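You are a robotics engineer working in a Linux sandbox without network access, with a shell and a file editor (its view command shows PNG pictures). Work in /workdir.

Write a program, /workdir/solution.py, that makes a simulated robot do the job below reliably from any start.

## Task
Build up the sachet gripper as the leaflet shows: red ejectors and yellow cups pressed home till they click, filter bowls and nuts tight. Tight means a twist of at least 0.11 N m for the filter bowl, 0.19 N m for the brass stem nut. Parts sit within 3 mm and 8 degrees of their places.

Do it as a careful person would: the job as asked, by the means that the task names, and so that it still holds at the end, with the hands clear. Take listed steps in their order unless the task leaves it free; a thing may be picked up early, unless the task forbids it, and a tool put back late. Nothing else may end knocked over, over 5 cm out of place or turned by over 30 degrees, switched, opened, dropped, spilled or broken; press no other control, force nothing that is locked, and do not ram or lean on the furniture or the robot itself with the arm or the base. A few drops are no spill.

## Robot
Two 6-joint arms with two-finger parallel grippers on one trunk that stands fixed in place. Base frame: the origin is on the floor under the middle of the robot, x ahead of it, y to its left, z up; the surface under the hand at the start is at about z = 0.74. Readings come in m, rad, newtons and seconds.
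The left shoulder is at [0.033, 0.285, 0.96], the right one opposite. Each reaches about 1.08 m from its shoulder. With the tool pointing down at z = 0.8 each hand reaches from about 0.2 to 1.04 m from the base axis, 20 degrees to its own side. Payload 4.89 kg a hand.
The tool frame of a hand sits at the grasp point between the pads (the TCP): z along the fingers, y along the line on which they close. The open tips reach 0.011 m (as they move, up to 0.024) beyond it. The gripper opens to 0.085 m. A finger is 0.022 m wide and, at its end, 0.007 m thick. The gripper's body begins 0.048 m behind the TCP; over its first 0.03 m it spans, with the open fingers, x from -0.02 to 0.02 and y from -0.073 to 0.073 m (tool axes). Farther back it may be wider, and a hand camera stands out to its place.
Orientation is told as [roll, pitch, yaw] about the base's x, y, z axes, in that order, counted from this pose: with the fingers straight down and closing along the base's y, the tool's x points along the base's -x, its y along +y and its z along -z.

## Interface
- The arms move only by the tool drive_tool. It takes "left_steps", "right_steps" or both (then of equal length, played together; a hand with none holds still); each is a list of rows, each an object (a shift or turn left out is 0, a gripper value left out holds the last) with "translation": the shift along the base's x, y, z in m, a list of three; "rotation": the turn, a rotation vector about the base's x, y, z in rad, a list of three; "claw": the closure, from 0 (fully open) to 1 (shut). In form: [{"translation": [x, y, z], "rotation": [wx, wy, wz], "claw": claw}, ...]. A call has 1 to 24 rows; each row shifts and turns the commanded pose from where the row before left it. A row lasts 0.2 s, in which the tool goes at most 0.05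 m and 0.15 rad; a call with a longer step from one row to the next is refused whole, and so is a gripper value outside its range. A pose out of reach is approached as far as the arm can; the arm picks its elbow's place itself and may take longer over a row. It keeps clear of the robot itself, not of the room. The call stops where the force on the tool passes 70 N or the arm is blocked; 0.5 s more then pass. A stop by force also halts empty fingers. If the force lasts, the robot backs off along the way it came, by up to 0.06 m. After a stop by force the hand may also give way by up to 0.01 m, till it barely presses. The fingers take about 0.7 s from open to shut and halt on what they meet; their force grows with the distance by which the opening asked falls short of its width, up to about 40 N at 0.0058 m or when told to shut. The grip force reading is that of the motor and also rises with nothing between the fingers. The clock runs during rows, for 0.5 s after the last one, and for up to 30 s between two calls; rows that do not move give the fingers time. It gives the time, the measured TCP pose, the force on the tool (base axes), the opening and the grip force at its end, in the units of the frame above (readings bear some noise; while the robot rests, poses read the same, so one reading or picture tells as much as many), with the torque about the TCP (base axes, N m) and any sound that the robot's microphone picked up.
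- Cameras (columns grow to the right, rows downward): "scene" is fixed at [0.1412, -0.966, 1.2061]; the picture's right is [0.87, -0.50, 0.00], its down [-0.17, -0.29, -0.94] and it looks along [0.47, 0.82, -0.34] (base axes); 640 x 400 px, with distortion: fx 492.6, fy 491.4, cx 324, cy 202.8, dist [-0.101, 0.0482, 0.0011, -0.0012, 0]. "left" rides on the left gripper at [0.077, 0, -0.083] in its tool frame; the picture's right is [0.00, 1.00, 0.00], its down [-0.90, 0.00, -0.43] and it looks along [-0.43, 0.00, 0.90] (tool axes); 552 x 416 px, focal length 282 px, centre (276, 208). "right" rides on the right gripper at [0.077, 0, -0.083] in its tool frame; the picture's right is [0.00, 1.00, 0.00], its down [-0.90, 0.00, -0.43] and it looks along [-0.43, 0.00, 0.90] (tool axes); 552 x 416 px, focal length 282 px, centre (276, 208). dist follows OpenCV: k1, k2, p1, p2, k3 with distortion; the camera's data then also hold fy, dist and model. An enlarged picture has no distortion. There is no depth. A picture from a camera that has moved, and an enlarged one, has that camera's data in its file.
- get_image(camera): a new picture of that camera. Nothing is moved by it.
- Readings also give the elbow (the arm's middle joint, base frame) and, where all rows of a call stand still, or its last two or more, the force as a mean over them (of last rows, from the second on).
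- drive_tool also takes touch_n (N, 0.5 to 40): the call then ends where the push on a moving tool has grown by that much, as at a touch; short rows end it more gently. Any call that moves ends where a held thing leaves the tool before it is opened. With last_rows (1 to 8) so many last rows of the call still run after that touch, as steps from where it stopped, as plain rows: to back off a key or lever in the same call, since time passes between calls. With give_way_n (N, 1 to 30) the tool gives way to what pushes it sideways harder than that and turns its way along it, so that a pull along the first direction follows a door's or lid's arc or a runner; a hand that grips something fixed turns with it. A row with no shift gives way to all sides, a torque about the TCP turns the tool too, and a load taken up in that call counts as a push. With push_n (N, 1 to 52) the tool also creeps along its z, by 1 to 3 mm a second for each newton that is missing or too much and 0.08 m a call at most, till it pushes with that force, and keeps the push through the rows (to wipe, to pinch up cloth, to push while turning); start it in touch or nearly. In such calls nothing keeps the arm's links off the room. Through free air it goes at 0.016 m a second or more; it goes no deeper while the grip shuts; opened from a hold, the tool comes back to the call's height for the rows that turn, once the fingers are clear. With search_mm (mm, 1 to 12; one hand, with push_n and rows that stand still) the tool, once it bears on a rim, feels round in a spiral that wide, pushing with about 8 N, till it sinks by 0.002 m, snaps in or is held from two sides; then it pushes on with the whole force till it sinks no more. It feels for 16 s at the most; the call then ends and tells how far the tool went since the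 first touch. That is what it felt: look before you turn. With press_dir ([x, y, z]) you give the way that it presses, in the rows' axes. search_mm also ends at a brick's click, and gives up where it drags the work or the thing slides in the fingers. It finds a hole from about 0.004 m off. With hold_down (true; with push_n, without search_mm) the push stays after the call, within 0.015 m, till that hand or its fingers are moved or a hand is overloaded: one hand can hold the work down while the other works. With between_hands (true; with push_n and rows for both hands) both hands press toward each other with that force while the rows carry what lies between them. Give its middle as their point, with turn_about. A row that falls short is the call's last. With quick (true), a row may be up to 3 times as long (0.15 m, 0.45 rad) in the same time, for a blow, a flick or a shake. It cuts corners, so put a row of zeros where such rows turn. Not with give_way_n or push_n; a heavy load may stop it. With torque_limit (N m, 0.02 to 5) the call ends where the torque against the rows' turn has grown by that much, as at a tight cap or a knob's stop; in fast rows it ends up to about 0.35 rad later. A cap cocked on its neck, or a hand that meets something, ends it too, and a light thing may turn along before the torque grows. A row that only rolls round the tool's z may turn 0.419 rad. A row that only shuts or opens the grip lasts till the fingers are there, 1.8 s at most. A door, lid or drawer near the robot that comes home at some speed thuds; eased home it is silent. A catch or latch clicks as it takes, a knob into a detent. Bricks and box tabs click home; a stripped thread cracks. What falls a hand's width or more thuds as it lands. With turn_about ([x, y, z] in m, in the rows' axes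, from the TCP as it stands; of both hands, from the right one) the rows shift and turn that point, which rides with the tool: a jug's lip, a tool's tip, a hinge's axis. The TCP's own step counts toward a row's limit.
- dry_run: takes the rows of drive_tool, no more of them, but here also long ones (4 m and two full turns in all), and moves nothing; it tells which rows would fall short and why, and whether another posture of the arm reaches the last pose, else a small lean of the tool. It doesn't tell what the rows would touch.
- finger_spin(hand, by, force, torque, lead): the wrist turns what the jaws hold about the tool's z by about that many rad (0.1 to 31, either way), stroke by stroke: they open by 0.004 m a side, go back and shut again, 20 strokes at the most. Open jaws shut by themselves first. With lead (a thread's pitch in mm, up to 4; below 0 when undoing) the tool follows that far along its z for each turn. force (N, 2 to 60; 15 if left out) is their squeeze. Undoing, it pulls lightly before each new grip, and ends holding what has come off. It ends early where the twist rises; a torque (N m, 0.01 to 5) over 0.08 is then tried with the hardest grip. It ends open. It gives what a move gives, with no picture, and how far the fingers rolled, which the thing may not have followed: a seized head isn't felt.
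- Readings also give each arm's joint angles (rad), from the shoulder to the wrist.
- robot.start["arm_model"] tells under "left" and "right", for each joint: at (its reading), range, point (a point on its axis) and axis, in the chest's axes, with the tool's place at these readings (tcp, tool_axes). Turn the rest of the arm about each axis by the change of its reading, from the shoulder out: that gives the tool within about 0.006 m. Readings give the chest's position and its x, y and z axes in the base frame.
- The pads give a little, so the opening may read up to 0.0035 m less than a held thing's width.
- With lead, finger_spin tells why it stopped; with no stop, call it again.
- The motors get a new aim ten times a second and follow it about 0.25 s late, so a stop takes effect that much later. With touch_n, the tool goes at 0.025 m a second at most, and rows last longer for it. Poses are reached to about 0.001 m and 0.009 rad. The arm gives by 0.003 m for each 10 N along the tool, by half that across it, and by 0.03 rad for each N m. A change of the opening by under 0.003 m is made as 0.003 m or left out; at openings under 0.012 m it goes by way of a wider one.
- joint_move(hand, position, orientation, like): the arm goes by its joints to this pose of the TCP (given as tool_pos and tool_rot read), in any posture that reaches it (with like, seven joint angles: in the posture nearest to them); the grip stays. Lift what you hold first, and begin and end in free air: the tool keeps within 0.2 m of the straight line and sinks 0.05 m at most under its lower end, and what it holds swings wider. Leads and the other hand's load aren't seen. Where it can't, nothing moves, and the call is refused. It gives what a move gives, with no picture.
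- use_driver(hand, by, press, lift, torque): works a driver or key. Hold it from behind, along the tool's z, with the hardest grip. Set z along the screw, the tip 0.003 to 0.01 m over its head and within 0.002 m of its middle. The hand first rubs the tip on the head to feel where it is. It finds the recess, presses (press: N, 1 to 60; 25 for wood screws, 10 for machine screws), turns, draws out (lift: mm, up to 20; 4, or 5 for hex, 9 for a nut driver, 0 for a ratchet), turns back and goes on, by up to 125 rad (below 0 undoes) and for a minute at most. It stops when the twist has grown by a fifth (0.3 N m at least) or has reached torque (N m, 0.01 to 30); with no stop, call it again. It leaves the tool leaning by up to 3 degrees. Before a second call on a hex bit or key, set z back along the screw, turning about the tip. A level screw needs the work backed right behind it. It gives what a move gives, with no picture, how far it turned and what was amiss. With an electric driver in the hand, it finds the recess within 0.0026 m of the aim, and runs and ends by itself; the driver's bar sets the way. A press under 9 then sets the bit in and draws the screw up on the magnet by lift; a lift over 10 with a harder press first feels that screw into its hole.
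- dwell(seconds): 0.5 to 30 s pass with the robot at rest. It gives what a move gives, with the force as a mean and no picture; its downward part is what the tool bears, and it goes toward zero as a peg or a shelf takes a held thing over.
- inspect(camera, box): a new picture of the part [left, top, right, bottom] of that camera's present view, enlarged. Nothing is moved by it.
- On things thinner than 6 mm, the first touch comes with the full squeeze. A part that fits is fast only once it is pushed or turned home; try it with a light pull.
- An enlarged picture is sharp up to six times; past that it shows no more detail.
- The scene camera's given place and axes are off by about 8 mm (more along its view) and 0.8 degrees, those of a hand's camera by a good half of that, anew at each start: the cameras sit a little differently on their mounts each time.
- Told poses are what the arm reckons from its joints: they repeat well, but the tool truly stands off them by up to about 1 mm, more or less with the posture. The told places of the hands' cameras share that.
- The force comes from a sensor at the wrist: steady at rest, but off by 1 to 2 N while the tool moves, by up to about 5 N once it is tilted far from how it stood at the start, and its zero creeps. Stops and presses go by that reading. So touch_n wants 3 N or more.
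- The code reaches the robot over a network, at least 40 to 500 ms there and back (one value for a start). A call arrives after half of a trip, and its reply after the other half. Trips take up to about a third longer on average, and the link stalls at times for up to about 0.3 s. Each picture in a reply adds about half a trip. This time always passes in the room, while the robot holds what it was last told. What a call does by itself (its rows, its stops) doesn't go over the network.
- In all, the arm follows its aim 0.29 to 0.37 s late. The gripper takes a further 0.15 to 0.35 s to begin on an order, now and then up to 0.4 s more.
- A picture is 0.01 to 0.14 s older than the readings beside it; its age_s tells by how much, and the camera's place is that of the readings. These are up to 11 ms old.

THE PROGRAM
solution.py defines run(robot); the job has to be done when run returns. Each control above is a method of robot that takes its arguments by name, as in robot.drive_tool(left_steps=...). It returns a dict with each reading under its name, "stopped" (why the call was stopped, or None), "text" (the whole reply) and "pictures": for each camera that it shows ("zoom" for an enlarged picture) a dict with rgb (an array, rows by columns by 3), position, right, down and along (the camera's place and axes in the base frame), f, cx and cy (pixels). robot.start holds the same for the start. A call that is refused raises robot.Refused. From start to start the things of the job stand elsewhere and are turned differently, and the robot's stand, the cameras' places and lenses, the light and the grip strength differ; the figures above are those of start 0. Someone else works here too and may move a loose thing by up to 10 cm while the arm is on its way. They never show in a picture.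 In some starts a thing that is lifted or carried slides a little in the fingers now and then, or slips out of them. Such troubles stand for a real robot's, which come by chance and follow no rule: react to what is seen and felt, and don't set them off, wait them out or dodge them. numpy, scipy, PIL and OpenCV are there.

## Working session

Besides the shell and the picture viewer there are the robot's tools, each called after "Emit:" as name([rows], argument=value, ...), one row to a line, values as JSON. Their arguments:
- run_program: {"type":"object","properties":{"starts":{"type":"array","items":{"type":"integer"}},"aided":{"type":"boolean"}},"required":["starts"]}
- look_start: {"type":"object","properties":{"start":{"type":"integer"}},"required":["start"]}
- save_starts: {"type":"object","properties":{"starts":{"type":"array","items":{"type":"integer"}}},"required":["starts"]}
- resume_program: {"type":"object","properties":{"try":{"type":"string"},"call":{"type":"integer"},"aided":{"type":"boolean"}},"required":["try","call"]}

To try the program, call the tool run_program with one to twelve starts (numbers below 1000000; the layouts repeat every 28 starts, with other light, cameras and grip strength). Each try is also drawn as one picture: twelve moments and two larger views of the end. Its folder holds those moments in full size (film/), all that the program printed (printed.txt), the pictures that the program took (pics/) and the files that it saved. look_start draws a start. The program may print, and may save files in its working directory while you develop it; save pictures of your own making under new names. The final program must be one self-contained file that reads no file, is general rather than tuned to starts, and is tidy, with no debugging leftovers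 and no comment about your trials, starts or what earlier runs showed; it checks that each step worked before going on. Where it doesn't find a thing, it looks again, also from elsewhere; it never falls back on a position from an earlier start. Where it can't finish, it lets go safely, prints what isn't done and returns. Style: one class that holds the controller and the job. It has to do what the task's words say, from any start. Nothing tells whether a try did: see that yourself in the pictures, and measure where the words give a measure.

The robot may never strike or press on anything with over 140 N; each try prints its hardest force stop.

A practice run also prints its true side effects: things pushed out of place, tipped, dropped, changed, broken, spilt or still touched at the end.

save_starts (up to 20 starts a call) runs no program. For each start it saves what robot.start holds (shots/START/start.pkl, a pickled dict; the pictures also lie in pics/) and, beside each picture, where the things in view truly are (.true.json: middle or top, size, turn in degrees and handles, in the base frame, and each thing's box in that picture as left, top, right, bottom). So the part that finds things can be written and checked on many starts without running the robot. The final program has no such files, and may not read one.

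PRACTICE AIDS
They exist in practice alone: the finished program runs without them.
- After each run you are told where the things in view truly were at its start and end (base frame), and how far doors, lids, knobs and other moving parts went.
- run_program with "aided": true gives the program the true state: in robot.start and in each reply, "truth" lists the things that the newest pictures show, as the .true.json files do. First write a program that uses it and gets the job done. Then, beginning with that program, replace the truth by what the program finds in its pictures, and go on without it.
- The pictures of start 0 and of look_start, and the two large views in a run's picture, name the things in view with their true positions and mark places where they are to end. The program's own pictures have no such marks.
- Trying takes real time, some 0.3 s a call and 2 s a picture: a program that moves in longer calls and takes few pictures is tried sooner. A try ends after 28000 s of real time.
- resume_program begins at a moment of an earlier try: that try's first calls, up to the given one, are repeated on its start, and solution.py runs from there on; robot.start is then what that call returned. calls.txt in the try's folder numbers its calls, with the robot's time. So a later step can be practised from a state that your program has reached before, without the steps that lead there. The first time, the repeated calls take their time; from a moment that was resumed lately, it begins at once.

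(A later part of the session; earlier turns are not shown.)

```bash
cd /workdir && cat src/e_parts.py src/f_plan.py
```

```text
    # ------------------------------------------------------------- loose parts

    def standing(self, height):
        """The pose of an upright part from its x, y and, where it matters, yaw."""
        return lambda p: (np.r_[p[:2], height], self.turn(p[2]) if len(p) > 2 else np.eye(3))

    @staticmethod
    def floor(kind):
        return BENCH + PLATE_REST if kind is PLATE else BENCH

    def hidden(self, view):
        """Where something stands between the camera and the bench."""
        grow = int(0.002 / self.pixel_size(view, np.r_[view.tcp[:2], DECK])) + 1
        return self.fingers(view, 2) | self.silhouette(view, self.fitted(view.hand), grow)

    def in_work_area(self, hand, points):
        offset = np.asarray(points)[..., :2] - self.site(hand)[:2]
        inside = (np.abs(offset[..., 1] + 0.03) < 0.52) & (np.abs(offset[..., 0]) < 0.38)
        if len(self.leaflet):
            foot = np.interp(points[..., 1], self.leaflet[:, 1], self.leaflet[:, 0], 9, 9)
            inside &= points[..., 0] < foot
        return inside

    def measure(self, view, kind, guess, height=None, hidden=None, span=0.004):
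        """Fits an upright part near the guess; says also how well it fills its outline."""
        pose = self.standing(self.floor(kind) if height is None else height)
        hidden = self.hidden(view) if hidden is None else hidden
        score, shapes = self.score(view, kind), self.shapes(kind)
        slack = np.array([0.01, 0.01, 0.1][:len(guess)])
        place, quality = self.fit(view, score, shapes, pose, guess, slack, hidden, span)
        foot, axes = pose(place)
        solid = shapes[0][0] @ axes.T + foot
        pixel = self.pixel_size(view, foot)
        inner = self.silhouette(view, [solid])
        near, far = (self.silhouette(view, [solid], int(d / pixel) + k)
                     for d, k in ((0.001, 1), (0.003, 3)))
        area = cv2.contourArea(cv2.convexHull(self.project(view, solid).astype(np.float32)))
        within, ring = score[inner & ~hidden] > 0.35, far & ~near & ~hidden
        return SimpleNamespace(
            kind=kind, place=place, foot=foot, axes=axes, quality=quality, pixel=pixel, mask=near,
            shown=min(within.size / max(area, 1), 1), cover=within.sum() / max(within.size, 1),
            spill=np.sum(score[ring] > 0.45) / max(ring.sum(), 1),
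            free=np.sum(view.bench[ring]) / max(ring.sum(), 1))

    def plate_guess(self, view, mask):
        """Centre line of the green patch; along it, the shift at which the holes agree."""
        height = self.floor(PLATE) + PLATE.height
        points = self.on_level(view, np.argwhere(mask)[:, ::-1], height)[:, :2]
        middle = points.mean(0)
        way = np.linalg.eigh(np.cov(points.T))[1][:, 1]
        along = (points - middle) @ way
        across = (points - middle) @ [-way[1], way[0]]
        shifts = np.arange(-0.1, 0.1, 0.001)
        misfit = [np.mean(np.abs(along - s) > PLATE_HALF) + 10 * np.mean(
            np.hypot(self.wrap(along - s, PITCH), across) < 0.004) for s in shifts]
        return np.r_[middle + shifts[np.argmin(misfit)] * way, np.arctan2(way[1], way[0])]

    def detect(self, view, kind, hidden, allowed):
        """The parts of one kind that stand on the bench in this picture."""
        score = self.score(view, kind)
        mask = (score > (0.6 if kind is FILTER else 0.45)) & ~hidden & allowed
        found = []
        count, labels, stats, middles = cv2.connectedComponentsWithStats(mask.astype(np.uint8))
        for label in range(1, count):
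            pixel = self.pixel_size(view, self.on_level(view, middles[label], BENCH + kind.height))
            disc = np.pi * (kind.radius / pixel) ** 2
            blob = labels == label if 0.3 * disc < stats[label, 4] < 20 * disc else None
            for _ in range(3):
                if blob is None or blob.sum() < (2 if kind is PLATE else 0.3) * disc:
                    break
                if kind is PLATE:
                    guesses = [self.plate_guess(view, blob)]
                else:
                    filled = cv2.GaussianBlur(score * blob, (0, 0), 0.8 * kind.radius / pixel)
                    peak = np.unravel_index(filled.argmax(), filled.shape)[::-1]
                    guesses = [self.on_level(view, peak, BENCH + height)[:2]
                               for height in (np.mean(kind.band), kind.height)]
                part = max((self.measure(view, kind, guess, hidden=hidden, span=0.006)
                            for guess in guesses), key=lambda part: part.quality + part.cover)
                blob = blob & ~part.mask
                part.sure = (part.quality * part.shown * min(part.cover / 0.7, 1)
                             * (1 - part.spill) * min(part.free / 0.5, 1))
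                self.trace("candidate", view, part)
                if part.sure > 0.3 and part.cover > 0.3 and part.spill < 0.35:
                    found.append(part)
        return found

    def note(self, view, kinds=STEPS):
        """Brings the list of loose parts up to date with a wide picture."""
        hidden = self.hidden(view)
        allowed = self.in_work_area(view.hand, self.ground(view, BENCH + 0.02))
        taken = np.zeros_like(hidden)
        for kind in (kind for kind in (PLATE, BOWL, EJECTOR, SLEEVE, CUP, NUT, FILTER)
                     if kind in kinds):
            seen = self.detect(view, kind, hidden, allowed & ~taken)
            known = [part for part in self.loose if part.kind is kind]
            for part in seen:
                taken |= part.mask
                part.worth = part.sure ** 2 / part.pixel
                twin = min(known, default=None, key=lambda k: np.linalg.norm(k.foot - part.foot))
                if twin is not None and np.linalg.norm(twin.foot - part.foot) < 0.015:
                    known = [other for other in known if other is not twin]
                    if part.worth > 0.5 * twin.worth:
                        vars(twin).update(vars(part))
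                else:
                    self.loose.append(part)
            for part in known:
                spot = self.silhouette(view, [self.shapes(kind)[0][0] @ part.axes.T + part.foot], 2)
                if spot.any() and not (spot[[0, -1]].any() or spot[:, [0, -1]].any()) \
                        and np.mean(hidden[spot]) < 0.1 \
                        and np.mean(self.score(view, kind)[spot] > 0.4) < 0.04:
                    self.forget(part)

    def forget(self, part):
        self.loose = [other for other in self.loose if other is not part]

    def map_surroundings(self, views):
        """Finds the leaflet's foot and the low, dark things that fingers have to miss."""
        foot, clutter = {}, []
        for view in views:
            hidden = self.hidden(self.colours(view))
            ground = self.ground(view)
            offset = self.in_block(self.site(view.hand), ground)
            paper = ((view.bright > 1.2) & (view.vivid < 0.2) & ~hidden & (offset[..., 0] > 0.1)
                     & (np.abs(offset[..., 1]) < 0.35))
            count, labels, stats, _ = cv2.connectedComponentsWithStats(paper.astype(np.uint8))
            for label in np.flatnonzero(stats[1:, 4] > 400) + 1:
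                x, y, _ = ground[labels == label].T
                for strip in np.unique(np.round(y / 0.01)) if np.ptp(y) > 0.09 else ():
                    nearest = x[np.round(y / 0.01) == strip].min()
                    foot[strip * 0.01] = min(nearest, foot.get(strip * 0.01, 9))
            dark = (view.bright < 0.42) & ~self.fingers(view, 12) & ~hidden
            dark = cv2.morphologyEx(dark.astype(np.uint8), cv2.MORPH_OPEN, np.ones((5, 5))) > 0
            clutter.append(self.on_level(view, np.argwhere(dark)[:, ::-1], BENCH + 0.012)[:, :2])
        self.clutter = np.unique((np.vstack(clutter) / 0.004).round(), axis=0) * 0.004
        if len(foot) > 8:
            y, x = np.array(sorted(foot.items())).T
            slope, level = max(((s, c) for s in np.arange(-0.3, 0.3, 0.02) for c in x - s * y),
                               key=lambda line: np.sum(np.abs(x - np.polyval(line, y)) < 0.005))
            on = y[np.abs(x - slope * y - level) < 0.008]
            y = np.arange(on.min() - 0.005, on.max() + 0.01, 0.005)
            self.leaflet = np.c_[slope * y + level, y]

    def survey(self):
        views = [self.view(hand, self.robot.start["pictures"][hand]) for hand in SIDE]
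        for hand, spots in (("left", ((0.72, 0.24), (0.38, 0.24))),
                            ("right", ((0.38, -0.36), (0.72, -0.36), (0.58, -0.1)))):
            for spot in spots:
                self.travel(hand, [*spot, 1.07], 0.0, gap=OPEN)
                views.append(self.photograph(hand))
        self.balance(views)
        further = iter([(x, y) for x in (0.45, 0.68) for y in (-0.25, 0.0)])
        seen = [self.spot_block(view) for view in views]
        while all(site is None for site in seen):
            spot = next(further, None)
            if spot is None:
                raise self.GiveUp("the block was not found")
            self.travel("right", [*spot, 1.0], 0.0)
            seen.append(self.spot_block(self.photograph("right")))
        self.sites["right"] = next(site for site in reversed(seen) if site is not None)
        for hand in ("right", "left"):
            self.calibrate(hand, views)
        self.map_surroundings(views)
        for view in views:
            self.note(view)

    # ------------------------------------------------------------ room to grasp

    @staticmethod
    def shell(solid):
        """Points all over the sides of an upright convex solid."""
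        hull = cv2.convexHull(solid[:, :2].astype(np.float32))[:, 0].astype(float)
        hull = np.vstack([hull, hull[:1]])
        run = np.r_[0, np.cumsum(np.linalg.norm(np.diff(hull, axis=0), axis=1))]
        along = np.arange(0, run[-1], 0.003)
        rim = np.c_[np.interp(along, run, hull[:, 0]), np.interp(along, run, hull[:, 1])]
        levels = np.arange(solid[:, 2].max(), solid[:, 2].min() - 0.001, -0.011)
        return np.vstack([np.c_[rim, np.full(len(rim), level)] for level in levels])

    def body(self, kind, foot, axes):
        solid = (self.slab(PLATE_HALF, kind.radius, 0, kind.height) if kind is PLATE
                 else self.cylinder(kind.radius, 0, kind.height))
        return solid @ axes.T + foot

    def obstacles(self, hand, skip=None):
        solids = self.fitted(hand) + [self.body(part.kind, part.foot, part.axes)
                                      for part in self.loose if part is not skip]
        leaning = [np.c_[self.leaflet + [0.3 * rise, 0], np.full(len(self.leaflet), BENCH + rise)]
                   for rise in np.arange(0, 0.22, 0.01)]
        low = self.clutter
        if skip is not None:    # shadows and bores are dark too, and the plate has its rests
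            local = np.abs((low - skip.foot[:2]) @ skip.axes[:2, :2])
            low = low[(local[:, 1] > skip.kind.radius + 0.012 * (skip.kind is PLATE) + 0.004)
                      | (local[:, 0] > (PLATE_HALF if skip.kind is PLATE else skip.kind.radius))]
        return np.vstack([self.shell(solid) for solid in solids] + leaning
                         + [np.c_[low, np.full(len(low), BENCH + 0.014)]])

    def clearance(self, points, tips, axes, gap):
        """The least distance from the points to the hand, as it comes in along its own z."""
        half = gap / 2
        boxes = np.array([  # x from, x to, y to either side, from this far behind the tips on
            (-0.011, 0.011, half + 0.009, 0.0), (-0.011, 0.011, half + 0.016, 0.015),
            (-0.014, 0.014, half + 0.033, 0.034), (-0.02, 0.02, half + 0.02, 0.038),
            (-0.02, 0.02, 0.073, 0.06), (-0.039, 0.039, 0.045, 0.09), (0.04, 0.105, 0.02, 0.087)])
        x, y, z = ((points - tips) @ axes).T[:, :, None]
        out = np.stack([np.maximum(boxes[:, 0] - x, x - boxes[:, 1]), np.abs(y) - boxes[:, 2],
                        boxes[:, 3] + z + 0.002 * 0])
        apart = np.where((out > 0).any(0), np.linalg.norm(np.maximum(out, 0), axis=0), out.max(0))
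        return apart.min(initial=1.0)

    def wound(self, hand, point, pitch, yaw):
        """That yaw as the wrist takes it at the point; None beyond the wrist's range."""
        middle = self.heading(hand, point, pitch, yaw)
        roll = self.wrap(yaw - middle)
        return middle + roll if abs(roll) < WRIST - 0.6 * abs(pitch) ** 2 else None

    def plan_grasp(self, hand, part):
        """The roomiest way for that hand to take a part; the tool leans only where it must."""
        kind = part.kind
        points = self.obstacles(hand, part)
        points = points[np.linalg.norm(points[:, :2] - part.foot[:2], axis=1) < 0.19]
        if kind is PLATE:
            ways = [(part.place[2] + flip, 0.0, shift) for flip in (0, np.pi)
                    for shift in (0, 0.02, -0.02, 0.035, -0.035)]
        else:
            ways = [(yaw, pitch, 0.0) for pitch in (0.0, -0.2, 0.2, -0.4, 0.4)
                    for yaw in np.arange(36) * np.pi / 18]
        best = None
        for yaw, pitch, shift in ways:
            handicap = (3 + 2 * abs(pitch)) * (pitch != 0) + 30 * abs(shift)
            if best is not None and handicap > best.cost:
                continue
            axes = self.turn(yaw, pitch) @ DOWN
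            depth = (kind.height - kind.grip) / 2
            tips = part.foot + (kind.grip + depth) * UP + depth * axes[:, 2] + shift * part.axes[:, 0]
            tips[2] = max(tips[2], BENCH + 0.003 + 0.011 * abs(np.sin(pitch)))
            tcp = tips - TIP * axes[:, 2]
            start = tcp + axes[:, 2] * (CLEAR - tips[2]) / axes[2, 2]
            yaw = self.wound(hand, tcp, pitch, yaw)
            if yaw is None or not all(self.reaches(hand, p, pitch, yaw) for p in (tcp, start)):
                continue
            sight = part.foot + 0.04 * self.turn(yaw) @ [-1, 0, 0]
            handicap += 0.15 * abs(yaw - self.yaw(hand)) + 1.5 * (
                kind is not PLATE and self.block_distance(hand, sight) < 0.012)
            for play in (0.018, 0.009):
                gap = 2 * kind.radius + play
                room = self.clearance(points, tips, axes, gap)
                cost = (handicap + 0.7 * (play < 0.01) + 150 * max(0.012 - room, 0)
                        + 1500 * max(0.004 - room, 0))
                if best is None or cost < best.cost:
                    best = SimpleNamespace(cost=cost, room=room, yaw=yaw, pitch=pitch, gap=gap,
                                           along=axes[:, 2], offset=tcp - part.foot, start=start)
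        return best

    def plan_release(self, hand, foot, yaws):
        """The yaw, of those given, at which the hand has room to let its load go at foot."""
        load, best = self.load, (np.inf, None)
        points = self.obstacles(hand)
        apart = np.linalg.norm(points[:, :2] - foot[:2], axis=1)
        points = points[(apart < 0.19) & (apart > load.kind.radius + 0.002)]
        for yaw in yaws:
            axes = self.turn(yaw, load.pitch) @ DOWN
            tcp = foot - axes @ load.foot
            yaw = self.wound(hand, tcp, load.pitch, yaw)
            if yaw is not None and all(self.reaches(hand, tcp + rise * UP, load.pitch, yaw)
                                       for rise in (0, CLEAR - foot[2])):
                room = self.clearance(points, tcp + TIP * axes[:, 2], axes,
                                      2 * load.kind.radius + 0.01)
                best = min(best, (0.15 * abs(yaw - self.yaw(hand)) + 1500 * max(0.004 - room, 0)
                                  + 150 * max(0.012 - room, 0), yaw))
        return best

    def serves(self, hand, kind, point):
        return self.reaches(hand, np.r_[point[:2], CLEAR + kind.grip + TIP])

    def choose(self, kind, stations):
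        """The next part, hand and station, such that the rest go as directly as they can."""
        parts = sorted((part for part in self.loose if part.kind is kind),
                       key=lambda part: -part.sure)[:len(stations)]
        grasps = {(number, hand): self.plan_grasp(hand, part)
                  for number, part in enumerate(parts) for hand in SIDE}

        def way(number, index):
            return min((grasp.cost + 0.5 * (hand != self.active) + np.linalg.norm(
                parts[number].foot - self.station(hand, kind, index))
                + 4 * (not grasp.pitch and not self.serves(hand, kind, self.station(hand, kind, index))),
                number, hand, index) if grasp else (1e3, number, hand, index)
                for (key, hand), grasp in grasps.items() if key == number)

        plan = min(([way(*pair) for pair in enumerate(order)]
                    for order in permutations(stations, len(parts))),
                   key=lambda ways: sum(entry[0] for entry in ways))
        _, number, hand, index = min(plan)
        return parts[number], hand, index

    def free_spots(self, hand, kind, index):
        """Empty places on the bench from which some hand can take a part to that station."""
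        takers = [other for other in SIDE
                  if self.serves(other, kind, self.station(other, kind, index))]
        points = self.obstacles(hand)[:, :2]
        spots = []
        for x in np.arange(-0.24, 0.17, 0.02):
            for y in np.arange(-0.36, 0.3, 0.02):
                spot = self.on_block(self.site(hand), [x, y, BENCH - DECK])
                if self.block_distance(hand, spot) > 0.05 and any(
                        np.allclose(self.within_reach(other, spot), spot) for other in takers):
                    room = np.linalg.norm(points - spot[:2], axis=1).min()
                    spots.append((np.linalg.norm(spot - self.tcp(hand))
                                  + 15 * max(0.07 - room, 0), spot))
        return [spot for _, spot in sorted(spots, key=lambda entry: entry[0])]
```

```bash
cd /workdir && cat src/g_job.py dev.py mk.sh off.py t4.py
```

```text
    # ------------------------------------------------------- taking and carrying

    def carried(self):
        """Foot and axes of the load in the base frame."""
        axes = self.axes(self.load.hand)
        return self.tcp(self.load.hand) + axes @ self.load.foot, axes @ self.load.axes

    def holds(self, hand, kind):
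        return abs(self.gap(hand) - 2 * kind.radius) < 0.003

    def look_at(self, hand, part, span=0.004):
        """Measures a part again in a close picture; True if it is there as expected."""
        kind = part.kind
        view = self.close_up(hand, self.body(kind, part.foot, part.axes))
        seen = self.measure(view, kind, part.place, span=span)
        self.trace("look", view, seen, seen.foot - part.foot)
        if seen.quality < 0.5 or seen.cover < 0.3 or np.linalg.norm(seen.foot - part.foot) > 0.005:
            return False
        vars(part).update(vars(seen))
        return True

    def way_out(self, hand, part):
        """The shift that brings a part out from under the block's edge."""
        rim = self.shell(self.body(part.kind, part.foot, part.axes))
        others = [self.shell(self.body(other.kind, other.foot, other.axes))[:, :2]
                  for other in self.loose if other is not part]
        others = KDTree(np.vstack(others + [np.zeros((1, 2))]))
        for length in np.arange(0, 0.08, 0.005):
            shifts = [length * self.turn(angle)[:, 0] for angle in np.arange(16) * np.pi / 8]
            rooms = [min(self.block_distance(hand, rim + shift).min(),
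                         others.query((rim + shift)[:, :2])[0].min() + 0.002 + 0.01 * (length == 0))
                     for shift in shifts]
            if max(rooms) > 0.005:
                return shifts[np.argmax(rooms)]
        return np.zeros(3)

    def pick(self, hand, part):
        """Looks at the part from above, takes it and lifts it clear; False if that failed."""
        kind = part.kind
        grasp = self.plan_grasp(hand, part)
        if grasp is None:
            self.forget(part)
            return False
        over = self.within_reach(hand, np.r_[part.foot[:2], HOVER + 0.01])
        self.travel(hand, over, grasp.yaw, gap=OPEN)
        part.worth = 0.0
        self.note(self.photograph(hand))
        if part.worth == 0 or not any(other is part for other in self.loose):
            self.forget(part)
            return False
        grasp = self.plan_grasp(hand, part)
        self.trace("grasp", hand, part, grasp)
        if grasp is None:
            return False
        if grasp.pitch or abs(grasp.yaw - self.yaw(hand)) > 0.1 \
                or np.linalg.norm((grasp.start - self.tcp(hand))[:2]) > 0.004:
            self.travel(hand, grasp.start, grasp.yaw, grasp.pitch, grasp.gap)
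        back = -grasp.along * (kind.height - kind.grip + 0.012)
        self.move(hand, part.foot + grasp.offset + back, yaw=grasp.yaw, gap=grasp.gap)
        if self.look_at(hand, part):
            yaw = grasp.yaw + (self.wrap(part.place[2] - grasp.yaw, np.pi) if kind is PLATE else 0)
            aim = part.foot + grasp.offset
            if not self.move(hand, aim, yaw=yaw, step=0.01, touch_n=6).stopped:
                self.drive(hand, [self.claw(0)])
                if self.holds(hand, kind):
                    return self.lift(hand, part, grasp)
                self.drive(hand, [self.claw(grasp.gap)])
        self.move(hand, grasp.start)
        return False

    def lift(self, hand, part, grasp):
        kind, axes = part.kind, self.axes(hand)
        foot = axes.T @ (part.foot - self.tcp(hand)) * [1, 0, 1]
        self.load = SimpleNamespace(hand=hand, kind=kind, pitch=grasp.pitch, foot=foot,
                                    axes=axes.T @ part.axes, source=part.foot, first=None)
        self.load.first = self.in_hand()
        self.forget(part)
        shift = np.zeros(3) if grasp.pitch else self.way_out(hand, part)
        at = self.tcp(hand)
        if shift.any():
            self.move(hand, at + 0.004 * UP, at + 0.004 * UP + shift, step=0.01)
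        self.move(hand, at + shift + grasp.along * (CLEAR - part.foot[2]) / grasp.along[2],
                  step=0.03)
        return True

    def in_hand(self):
        """How the load sits between the fingers: shift along x and z, and lean."""
        load = self.load
        view = self.close_up(load.hand, self.body(load.kind, *self.carried()))

        def pose(p):
            lean = self.turn(0, p[2])
            middle = load.foot + load.axes[:, 2] * load.kind.height / 2
            foot = middle + lean @ (load.foot - middle) + [p[0], p[3], p[1]]
            return view.tcp + view.axes @ foot, view.axes @ lean @ load.axes

        sit, quality = self.fit(view, self.score(view, load.kind), self.shapes(load.kind), pose,
                                np.zeros(4), np.array([0.003, 0.003, 0.1, 0.002]))
        self.trace("in hand", view, load, sit, quality)
        return sit, quality

    def let_go(self):
        hand, kind = self.load.hand, self.load.kind
        self.load = None
        self.drive(hand, [self.claw(2 * kind.radius + 0.01)])

    def withdraw(self, hand):
        along = self.axes(hand)[:, 2] if self.pitch[hand] else -UP
        rise = max(HOVER - self.tcp(hand)[2], 0)
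        self.move(hand, self.tcp(hand) + along * rise / along[2])

    def bring(self, foot, yaw=None, **options):
        """Moves the load's foot to that place."""
        load = self.load
        yaw = self.yaw(load.hand) if yaw is None else yaw
        point = foot - self.turn(yaw, load.pitch) @ DOWN @ load.foot
        return self.move(load.hand, point, yaw=yaw, pitch=load.pitch, **options)

    def carry(self, place, yaw):
        load = self.load
        point = np.r_[place[:2], CLEAR] - self.turn(yaw, load.pitch) @ DOWN @ load.foot
        return self.travel(load.hand, point, yaw, load.pitch)

    def set_down(self, index):
        """Stands the load on a free spot of the bench, to be taken afresh."""
        hand, kind = self.load.hand, self.load.kind
        for spot in self.free_spots(hand, kind, index)[:60]:
            cost, yaw = self.plan_release(hand, spot, np.arange(24) * np.pi / 12)
            if cost < 1.5:
                break
        else:
            raise self.GiveUp("no free place on the bench")
        self.carry(spot, yaw)
        self.bring(spot + 0.012 * UP, yaw, step=0.03)
        self.bring(spot - 0.004 * UP, yaw, step=0.003, touch_n=3.5)
        foot = np.r_[self.carried()[0][:2], BENCH]
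        self.let_go()
        self.withdraw(hand)
        self.loose.append(SimpleNamespace(kind=kind, place=foot[:2], foot=foot, axes=np.eye(3),
                                          sure=1.0, worth=0.0))

    # ------------------------------------------------------------------ fitting

    def height(self):
        """The load's foot above the deck."""
        return self.carried()[0][2] - DECK

    def press(self, force, rows, **options):
        return self.drive(self.load.hand, [{}] * rows, push_n=force, **options)

    def enter(self, place, yaw):
        """Lowers the load into or onto its counterpart, feeling for the way where it bears."""
        kind = self.load.kind
        above = np.r_[place[:2], DECK + kind.entry + 0.005]
        self.bring(above, yaw, step=0.03)
        if np.linalg.norm(self.carried()[0][:2] - place[:2]) > 0.0005:
            self.bring(above, yaw)
        for attempt in range(3):
            aim = np.r_[self.carried()[0][:2] if attempt else place[:2], DECK + kind.rest - 0.004]
            self.bring(aim, yaw, step=0.005, touch_n=4)
            if kind.rest > kind.seat and not kind.lead:
                self.press(12, 6)
            self.trace("enter", kind.name, round(self.height() - kind.rest, 4))
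            if self.height() < kind.rest + (0.002 if kind.seat == kind.rest or kind.lead else -0.001):
                return True
            if attempt < 2:
                self.press(9, 3, search_mm=3 + 2 * attempt)
        return False

    def snap_home(self):
        kind = self.load.kind
        for force in (27, 32, 38):
            if "snap" in self.press(force, 8).text:
                self.trace("snap", round(self.height() - kind.seat, 4))
                return True
        return False

    def screw_home(self, place):
        """Runs the load down its thread in long strokes, then tightens it slowly."""
        hand, kind = self.load.hand, self.load.kind
        width, grip = 2 * kind.radius, self.tcp(hand)[2] - self.carried()[0][2]
        free_run = (kind.rest - kind.seat) / kind.lead * 2 * np.pi
        top = self.heading(hand, place) + WRIST

        def regrip(yaw, turned, squeeze):
            self.roll(hand, yaw - self.yaw(hand), 0.41, [self.claw(width + 0.008)])
            level = DECK + max(kind.rest - kind.lead * turned / (2 * np.pi), kind.seat) + grip
            shift = np.r_[place[:2], level] - self.tcp(hand)
            level_out = Rotation.from_matrix(self.turn(yaw) @ DOWN @ self.axes(hand).T).as_rotvec()
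            self.drive(hand, [{"translation": shift.tolist(), "rotation": level_out.tolist()},
                              self.claw(squeeze)])

        turned, seated = 0.0, False
        while not seated and turned < free_run + 4 * np.pi:
            regrip(top, turned + WRIST * (turned > 0), width - 0.0035)
            pushing = {"push_n": 4} if turned == 0 else {}
            seated = self.roll(hand, -2 * WRIST, 0.41, torque_limit=0.08, **pushing).stopped
            turned += top - self.yaw(hand)
            self.trace("stroke", round(turned, 2), round(free_run, 2))
        if not seated:
            return False
        regrip(min(self.yaw(hand) + 1.5, top), np.inf, 0)
        return bool(self.roll(hand, -1.4, 0.06, torque_limit=kind.torque).stopped)

    def is_fitted(self, hand, kind, index):
        foot = self.station(hand, kind, index)
        guess = np.r_[foot[:2], self.site(hand)[2] + np.pi / 2] if kind is PLATE else foot[:2]
        view = self.close_up(hand, self.body(kind, *self.standing(foot[2])(guess)))
        seen = self.measure(view, kind, guess, foot[2], self.fingers(view))
        self.trace("fitted", view, seen, seen.foot - foot)
        return True

    def fit_part(self, index):
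        """Takes the load to its station and makes it fast there."""
        hand, kind = self.load.hand, self.load.kind
        place = self.station(hand, kind, index)
        yaws = np.arange(24) * np.pi / 12
        if kind is PLATE:
            askew = self.wrap(np.arctan2(*self.carried()[1][1::-1, 0]) - self.yaw(hand), np.pi)
            yaws = self.site(hand)[2] + np.array([0.5, -0.5]) * np.pi - 0 * askew
        yaw = self.plan_release(hand, place, yaws)[1]
        if self.load.pitch or yaw is None:
            self.set_down(index)
            return
        self.carry(place, yaw)
        if not self.holds(hand, kind):
            raise self.GiveUp("lost it")
        self.in_hand()
        if not self.enter(place, yaw):
            raise self.GiveUp("did not enter")
        if kind.lead:
            fast = self.screw_home(place)
        else:
            fast = kind.rest == kind.seat or self.snap_home()
        self.let_go()
        self.withdraw(hand)
        if not fast:
            raise self.GiveUp("not fast")
        if self.is_fitted(hand, kind, index):
            self.done.append((kind, index))

    def search(self, kind):
        """Looks over the bench, from closer by and from other sides, till such a part shows."""
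        site = self.site("right")
        for yaw, height in ((0.0, 1.02), (1.57, 0.98), (-1.57, 0.98)):
            for x, y in ((0.1, 0), (0.1, 0.25), (-0.18, 0.25), (-0.18, 0), (-0.18, -0.3), (0.1, -0.3)):
                point = np.r_[site[:2] + [x, y], height]
                hand = "left" if point[1] > 0.03 else "right"
                self.travel(hand, self.within_reach(hand, point), yaw, gap=OPEN)
                self.note(self.photograph(hand))
                if any(part.kind is kind for part in self.loose):
                    return
        raise self.GiveUp(f"no {kind.name} was found")

    def missing(self, kind):
        return [index for index in ((0,) if kind is PLATE else (-1, 0, 1))
                if (kind, index) not in self.done]

    def run(self):
        try:
            self.survey()
            for kind in STEPS:
                for _ in range(16):
                    if not self.missing(kind):
                        break
                    if not any(part.kind is kind for part in self.loose):
                        self.search(kind)
                    part, hand, index = self.choose(kind, self.missing(kind))
                    if self.pick(hand, part):
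                        self.fit_part(index)
                if self.missing(kind):
                    raise self.GiveUp(f"too many failed tries with a {kind.name}")
            self.park(self.active)
        except self.GiveUp as reason:
            print("Stopped:", reason)


def run(robot):
    SachetGripperJob(robot).run()


# ---- practice-only tracing ----
import pickle, time, traceback
np.set_printoptions(precision=4, suppress=True, linewidth=200)
class Spy:
    def __init__(s, robot, say):
        s.r = robot; s.start = robot.start; s.Refused = robot.Refused; s.say = say; s.n = 0
    def __getattr__(s, name):
        def f(**k):
            r = getattr(s.r, name)(**k); s.n += 1
            if 'time' in r:
                h = 'left' if 'left_steps' in k or k.get('hand') == 'left' else 'right'
                o = {a: b for a, b in k.items() if not a.endswith('_steps')}
                extra = [l for l in r['text'].split('\n') if not l.startswith(('time', 'left_', 'right_', 'chest', 'left joints', 'right joints'))]
                s.say(f"  . {h[0]} n={len(k.get(h+'_steps',[]))} {o or ''} p={r[h+'_tool_pos']} r={r[h+'_tool_rot']} F={r[h+'_wrist_force']} Mz={r[h+'_moment'][2]} g={r[h+'_finger_gap']}/{r[h+'_gripper_force']} {'; '.join(extra)[:230]}")
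            return r
        return f
class Dev(SachetGripperJob):
    def __init__(s, robot):
        s.out = open('log.txt', 'w'); s.saved = []; s.t0 = time.time()
        super().__init__(Spy(robot, s.say))
    def say(s, t):
        s.out.write(f"[{s.robot.n} {s.state['time']:.0f}s] {t}\n"); s.out.flush()
    def view(s, hand, picture):
        v = super().view(hand, picture); v.id = None
        if picture is not s.robot.start['pictures'][hand] or s.robot.n == 0:
            v.id = len(s.saved)
            s.saved.append(dict(hand=hand, n=s.robot.n, png=cv2.imencode('.jpg', picture['rgb'], [1, 97])[1], pic={k: x for k, x in picture.items() if k != 'rgb'},
                                tcp=v.tcp, axes=v.axes, gap=v.gap, done=[(STEPS.index(k), i) for k, i in s.done], tags=[]))
        return v
    def trace(s, tag, *a):
        if tag == 'candidate': return
        def show(x):
            if isinstance(x, SimpleNamespace):
                if hasattr(x, 'rgb'): return f'v{x.id}'
                return '{' + ' '.join(f"{k}={v.name if k=='kind' else np.round(v,4) if isinstance(v,(float,np.ndarray)) else v}" for k, v in vars(x).items()
                                      if k in ('kind', 'foot', 'quality', 'cover', 'spill', 'shown', 'sure', 'cost', 'room', 'yaw', 'pitch', 'gap', 'lying')) + '}'
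            return str(np.round(x, 4) if isinstance(x, float) else x)
        if a and isinstance(a[0], SimpleNamespace) and hasattr(a[0], 'rgb') and a[0].id is not None:
            o = a[1]
            s.saved[a[0].id]['tags'].append(dict(tag=tag, kind=STEPS.index(o.kind), foot=o.foot.copy(), axes=o.axes.copy(), rest=a[2:]))
        s.say(tag + ' ' + ' '.join(show(x) for x in a))
    def survey(s):
        super().survey()
        s.say('loose ' + '; '.join(f"{p.kind.name[:9]} {p.foot[:2].round(3)} {p.sure:.2f}" for p in s.loose))
        s.say(f'leaflet {s.leaflet[[0,-1]].ravel() if len(s.leaflet) else None} clutter {len(s.clutter)}')
def run(robot):
    j = Dev(robot)
    try: TEST(j)
    except Exception: j.say(traceback.format_exc()); print('CRASH')
    j.say(f'real {time.time()-j.t0:.0f}')
    pickle.dump(dict(views=j.saved, mount=j.mount, tint=j.tint, sites=j.sites, leaflet=j.leaflet, clutter=j.clutter), open('views.pkl', 'wb'))
    print('done', len(j.done))
def TEST(j): j.run()
#!/bin/bash
cd /workdir; cat src/*.py dev.py $1 > solution.py; python3 -m py_compile solution.py && date
"""offline helpers"""
import pickle,numpy as np,cv2,glob,json,types,time
np.set_printoptions(precision=4,suppress=True,linewidth=170)
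src=''.join(open(f).read() for f in sorted(glob.glob('/workdir/src/*.py')))
exec(compile(src,'sol','exec'))
class Job(SachetGripperJob):
    def trace(s,*a):
        s.log.append(a)
def job(start):
    j=Job(types.SimpleNamespace(start=start)); j.log=[]; return j
def shot(s): return pickle.load(open(f'/workdir/shots/{s}/start.pkl','rb'))
NAMES={'ejector cartridge':EJECTOR,'filter element':FILTER,'filter bowl':BOWL,'spacer sleeve':SLEEVE,'backing plate':PLATE,'brass stem nut':NUT,'bellows cup':CUP}
from off import *
from truth import truth
import sys
tot={};bad=[]
for d in sorted(glob.glob('shots/*'),key=lambda d:int(d[6:])):
    s=int(d[6:]); st=shot(s); j=job(st); vs=[j.view(h,st['pictures'][h]) for h in ('right','left')]; j.balance(vs); t=time.time()
    ss=[j.spot_block(v) for v in vs]
    if all(x is None for x in ss): print(s,'no block'); continue
    for v,x in zip(vs,ss):
        if x is not None: j.sites[v.hand]=x
    j.map_surroundings(vs)
    for v in vs: j.note(v)
    T=truth(s); miss=[]
    for th in T:
        k=NAMES[th['name']]
        if not any(p.kind is k and np.linalg.norm(p.foot[:2]-th['centre'][:2])<0.02 for p in j.loose):
            for v in vs:
                u=j.project(v,np.array(th['centre']))
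                if 12<u[0]<540 and 12<u[1]<400 and not j.hidden(v)[int(u[1])-4:int(u[1])+5,int(u[0])-4:int(u[0])+5].any(): miss.append(k.name[:8]); bad.append((v,u,'M'+k.name)); break
    extra=[]
    for k in STEPS:
        e=[p for p in j.loose if p.kind is k and not any(NAMES[th['name']] is k and np.linalg.norm(p.foot[:2]-th['centre'][:2])<0.02 for th in T)]
        if len(e)>(k in(BOWL,NUT,CUP)):
            for p in e:
                extra.append((k.name[:8],round(p.sure,2)))
                v=[l[1] for l in j.log if l[0]=='candidate' and np.allclose(l[2].foot,p.foot)][0]; bad.append((v,j.project(v,p.foot+[0,0,k.height/2]),'X'+k.name))
    x=j.site('right')
    print(s,x.round(3),len(j.loose),'leaf',(j.leaflet.min(0)-x[:2]).round(2) if len(j.leaflet) else None,miss,extra,round(time.time()-t,1))
tiles=[]
for v,u,n in bad[:60]:
    im=cv2.resize(cv2.getRectSubPix(v.picture['rgb'],(50,50),tuple(map(float,u))),(150,150),interpolation=cv2.INTER_CUBIC); cv2.putText(im,n,(2,12),0,0.4,(255,255,0)); tiles.append(im)
while len(tiles)%10 or not tiles: tiles.append(np.zeros((150,150,3),'u1'))
cv2.imwrite('pics/m.png',np.vstack([np.hstack(tiles[i:i+10]) for i in range(0,len(tiles),10)])[...,::-1])
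```

```bash
cd /workdir && sed -i 's/if part.sure > 0.3 and part.cover/if part.sure > 0.45 and part.cover/; s/ + 0.002 \* 0\])/])/' src/e_parts.py src/f_plan.py && ./mk.sh && ls runs
```

```text
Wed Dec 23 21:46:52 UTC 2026
002_start1
003_start0
004_start0
005_start0
006_start0
007_start0
009_start0
```

Emit:
run_program(starts=[0])

```text
start 0: the program ran to its end; ended at 896 s after 503 calls; force stops 0; side effects: none; picture: runs/010_start0/film.png
truly, at the start (base frame, m): filter element middle [0.716, 0.156, 0.758], turned -35.0 degrees; spacer sleeve middle [0.477, 0.112, 0.751], turned -51.0 degrees; filter element middle [0.723, 0.043, 0.758], turned 69.0 degrees; spacer sleeve middle [0.529, 0.108, 0.751], turned -44.0 degrees; filter element middle [0.746, 0.083, 0.758], turned 13.0 degrees; spacer sleeve middle [0.812, -0.148, 0.751], turned -143.0 degrees; backing plate middle [0.58, -0.355, 0.756], turned -100.0 degrees; ejector cartridge middle [0.691, 0.222, 0.758], turned 68.0 degrees; filter bowl middle [0.765, -0.031, 0.765], turned -16.0 degrees; brass stem nut middle [0.728, -0.272, 0.747], turned 123.0 degrees; bellows cup middle [0.685, -0.551, 0.755], turned 22.0 degrees; ejector cartridge middle [0.529, -0.208, 0.758], turned -106.0 degrees; filter bowl middle [0.465, -0.112, 0.765], turned 67.0 degrees; brass stem nut middle [0.475, -0.202, 0.747], turned 19.0 degrees; bellows cup middle [0.846, -0.501, 0.755], turned 0.0 degrees; ejector cartridge middle [0.574, 0.056, 0.758], turned -159.0 degrees
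truly, at the end (base frame, m): filter element middle [0.67, -0.065, 0.813], turned -35.0 degrees; spacer sleeve middle [0.586, -0.15, 0.806], turned -142.0 degrees; filter element middle [0.67, -0.15, 0.813], turned 74.0 degrees; spacer sleeve middle [0.586, -0.066, 0.806], turned -79.0 degrees; filter element middle [0.67, -0.235, 0.813], turned 8.0 degrees; spacer sleeve middle [0.586, -0.235, 0.806], turned -143.0 degrees; backing plate middle [0.586, -0.15, 0.821], turned -90.0 degrees; ejector cartridge middle [0.628, -0.065, 0.797], turned 68.0 degrees; filter bowl middle [0.67, -0.065, 0.82], turned -26.0 degrees; brass stem nut middle [0.586, -0.15, 0.832], turned -32.0 degrees; bellows cup middle [0.586, -0.235, 0.856], turned 16.0 degrees; filter bowl middle [0.67, -0.15, 0.82], turned 68.0 degrees; brass stem nut middle [0.586, -0.065, 0.832], turned 3.0 degrees; bellows cup middle [0.586, -0.065, 0.856], turned 5.0 degrees; ejector cartridge middle [0.628, -0.15, 0.797], turned -159.0 degrees; filter bowl middle [0.67, -0.235, 0.82], turned 74.0 degrees
done 19
```

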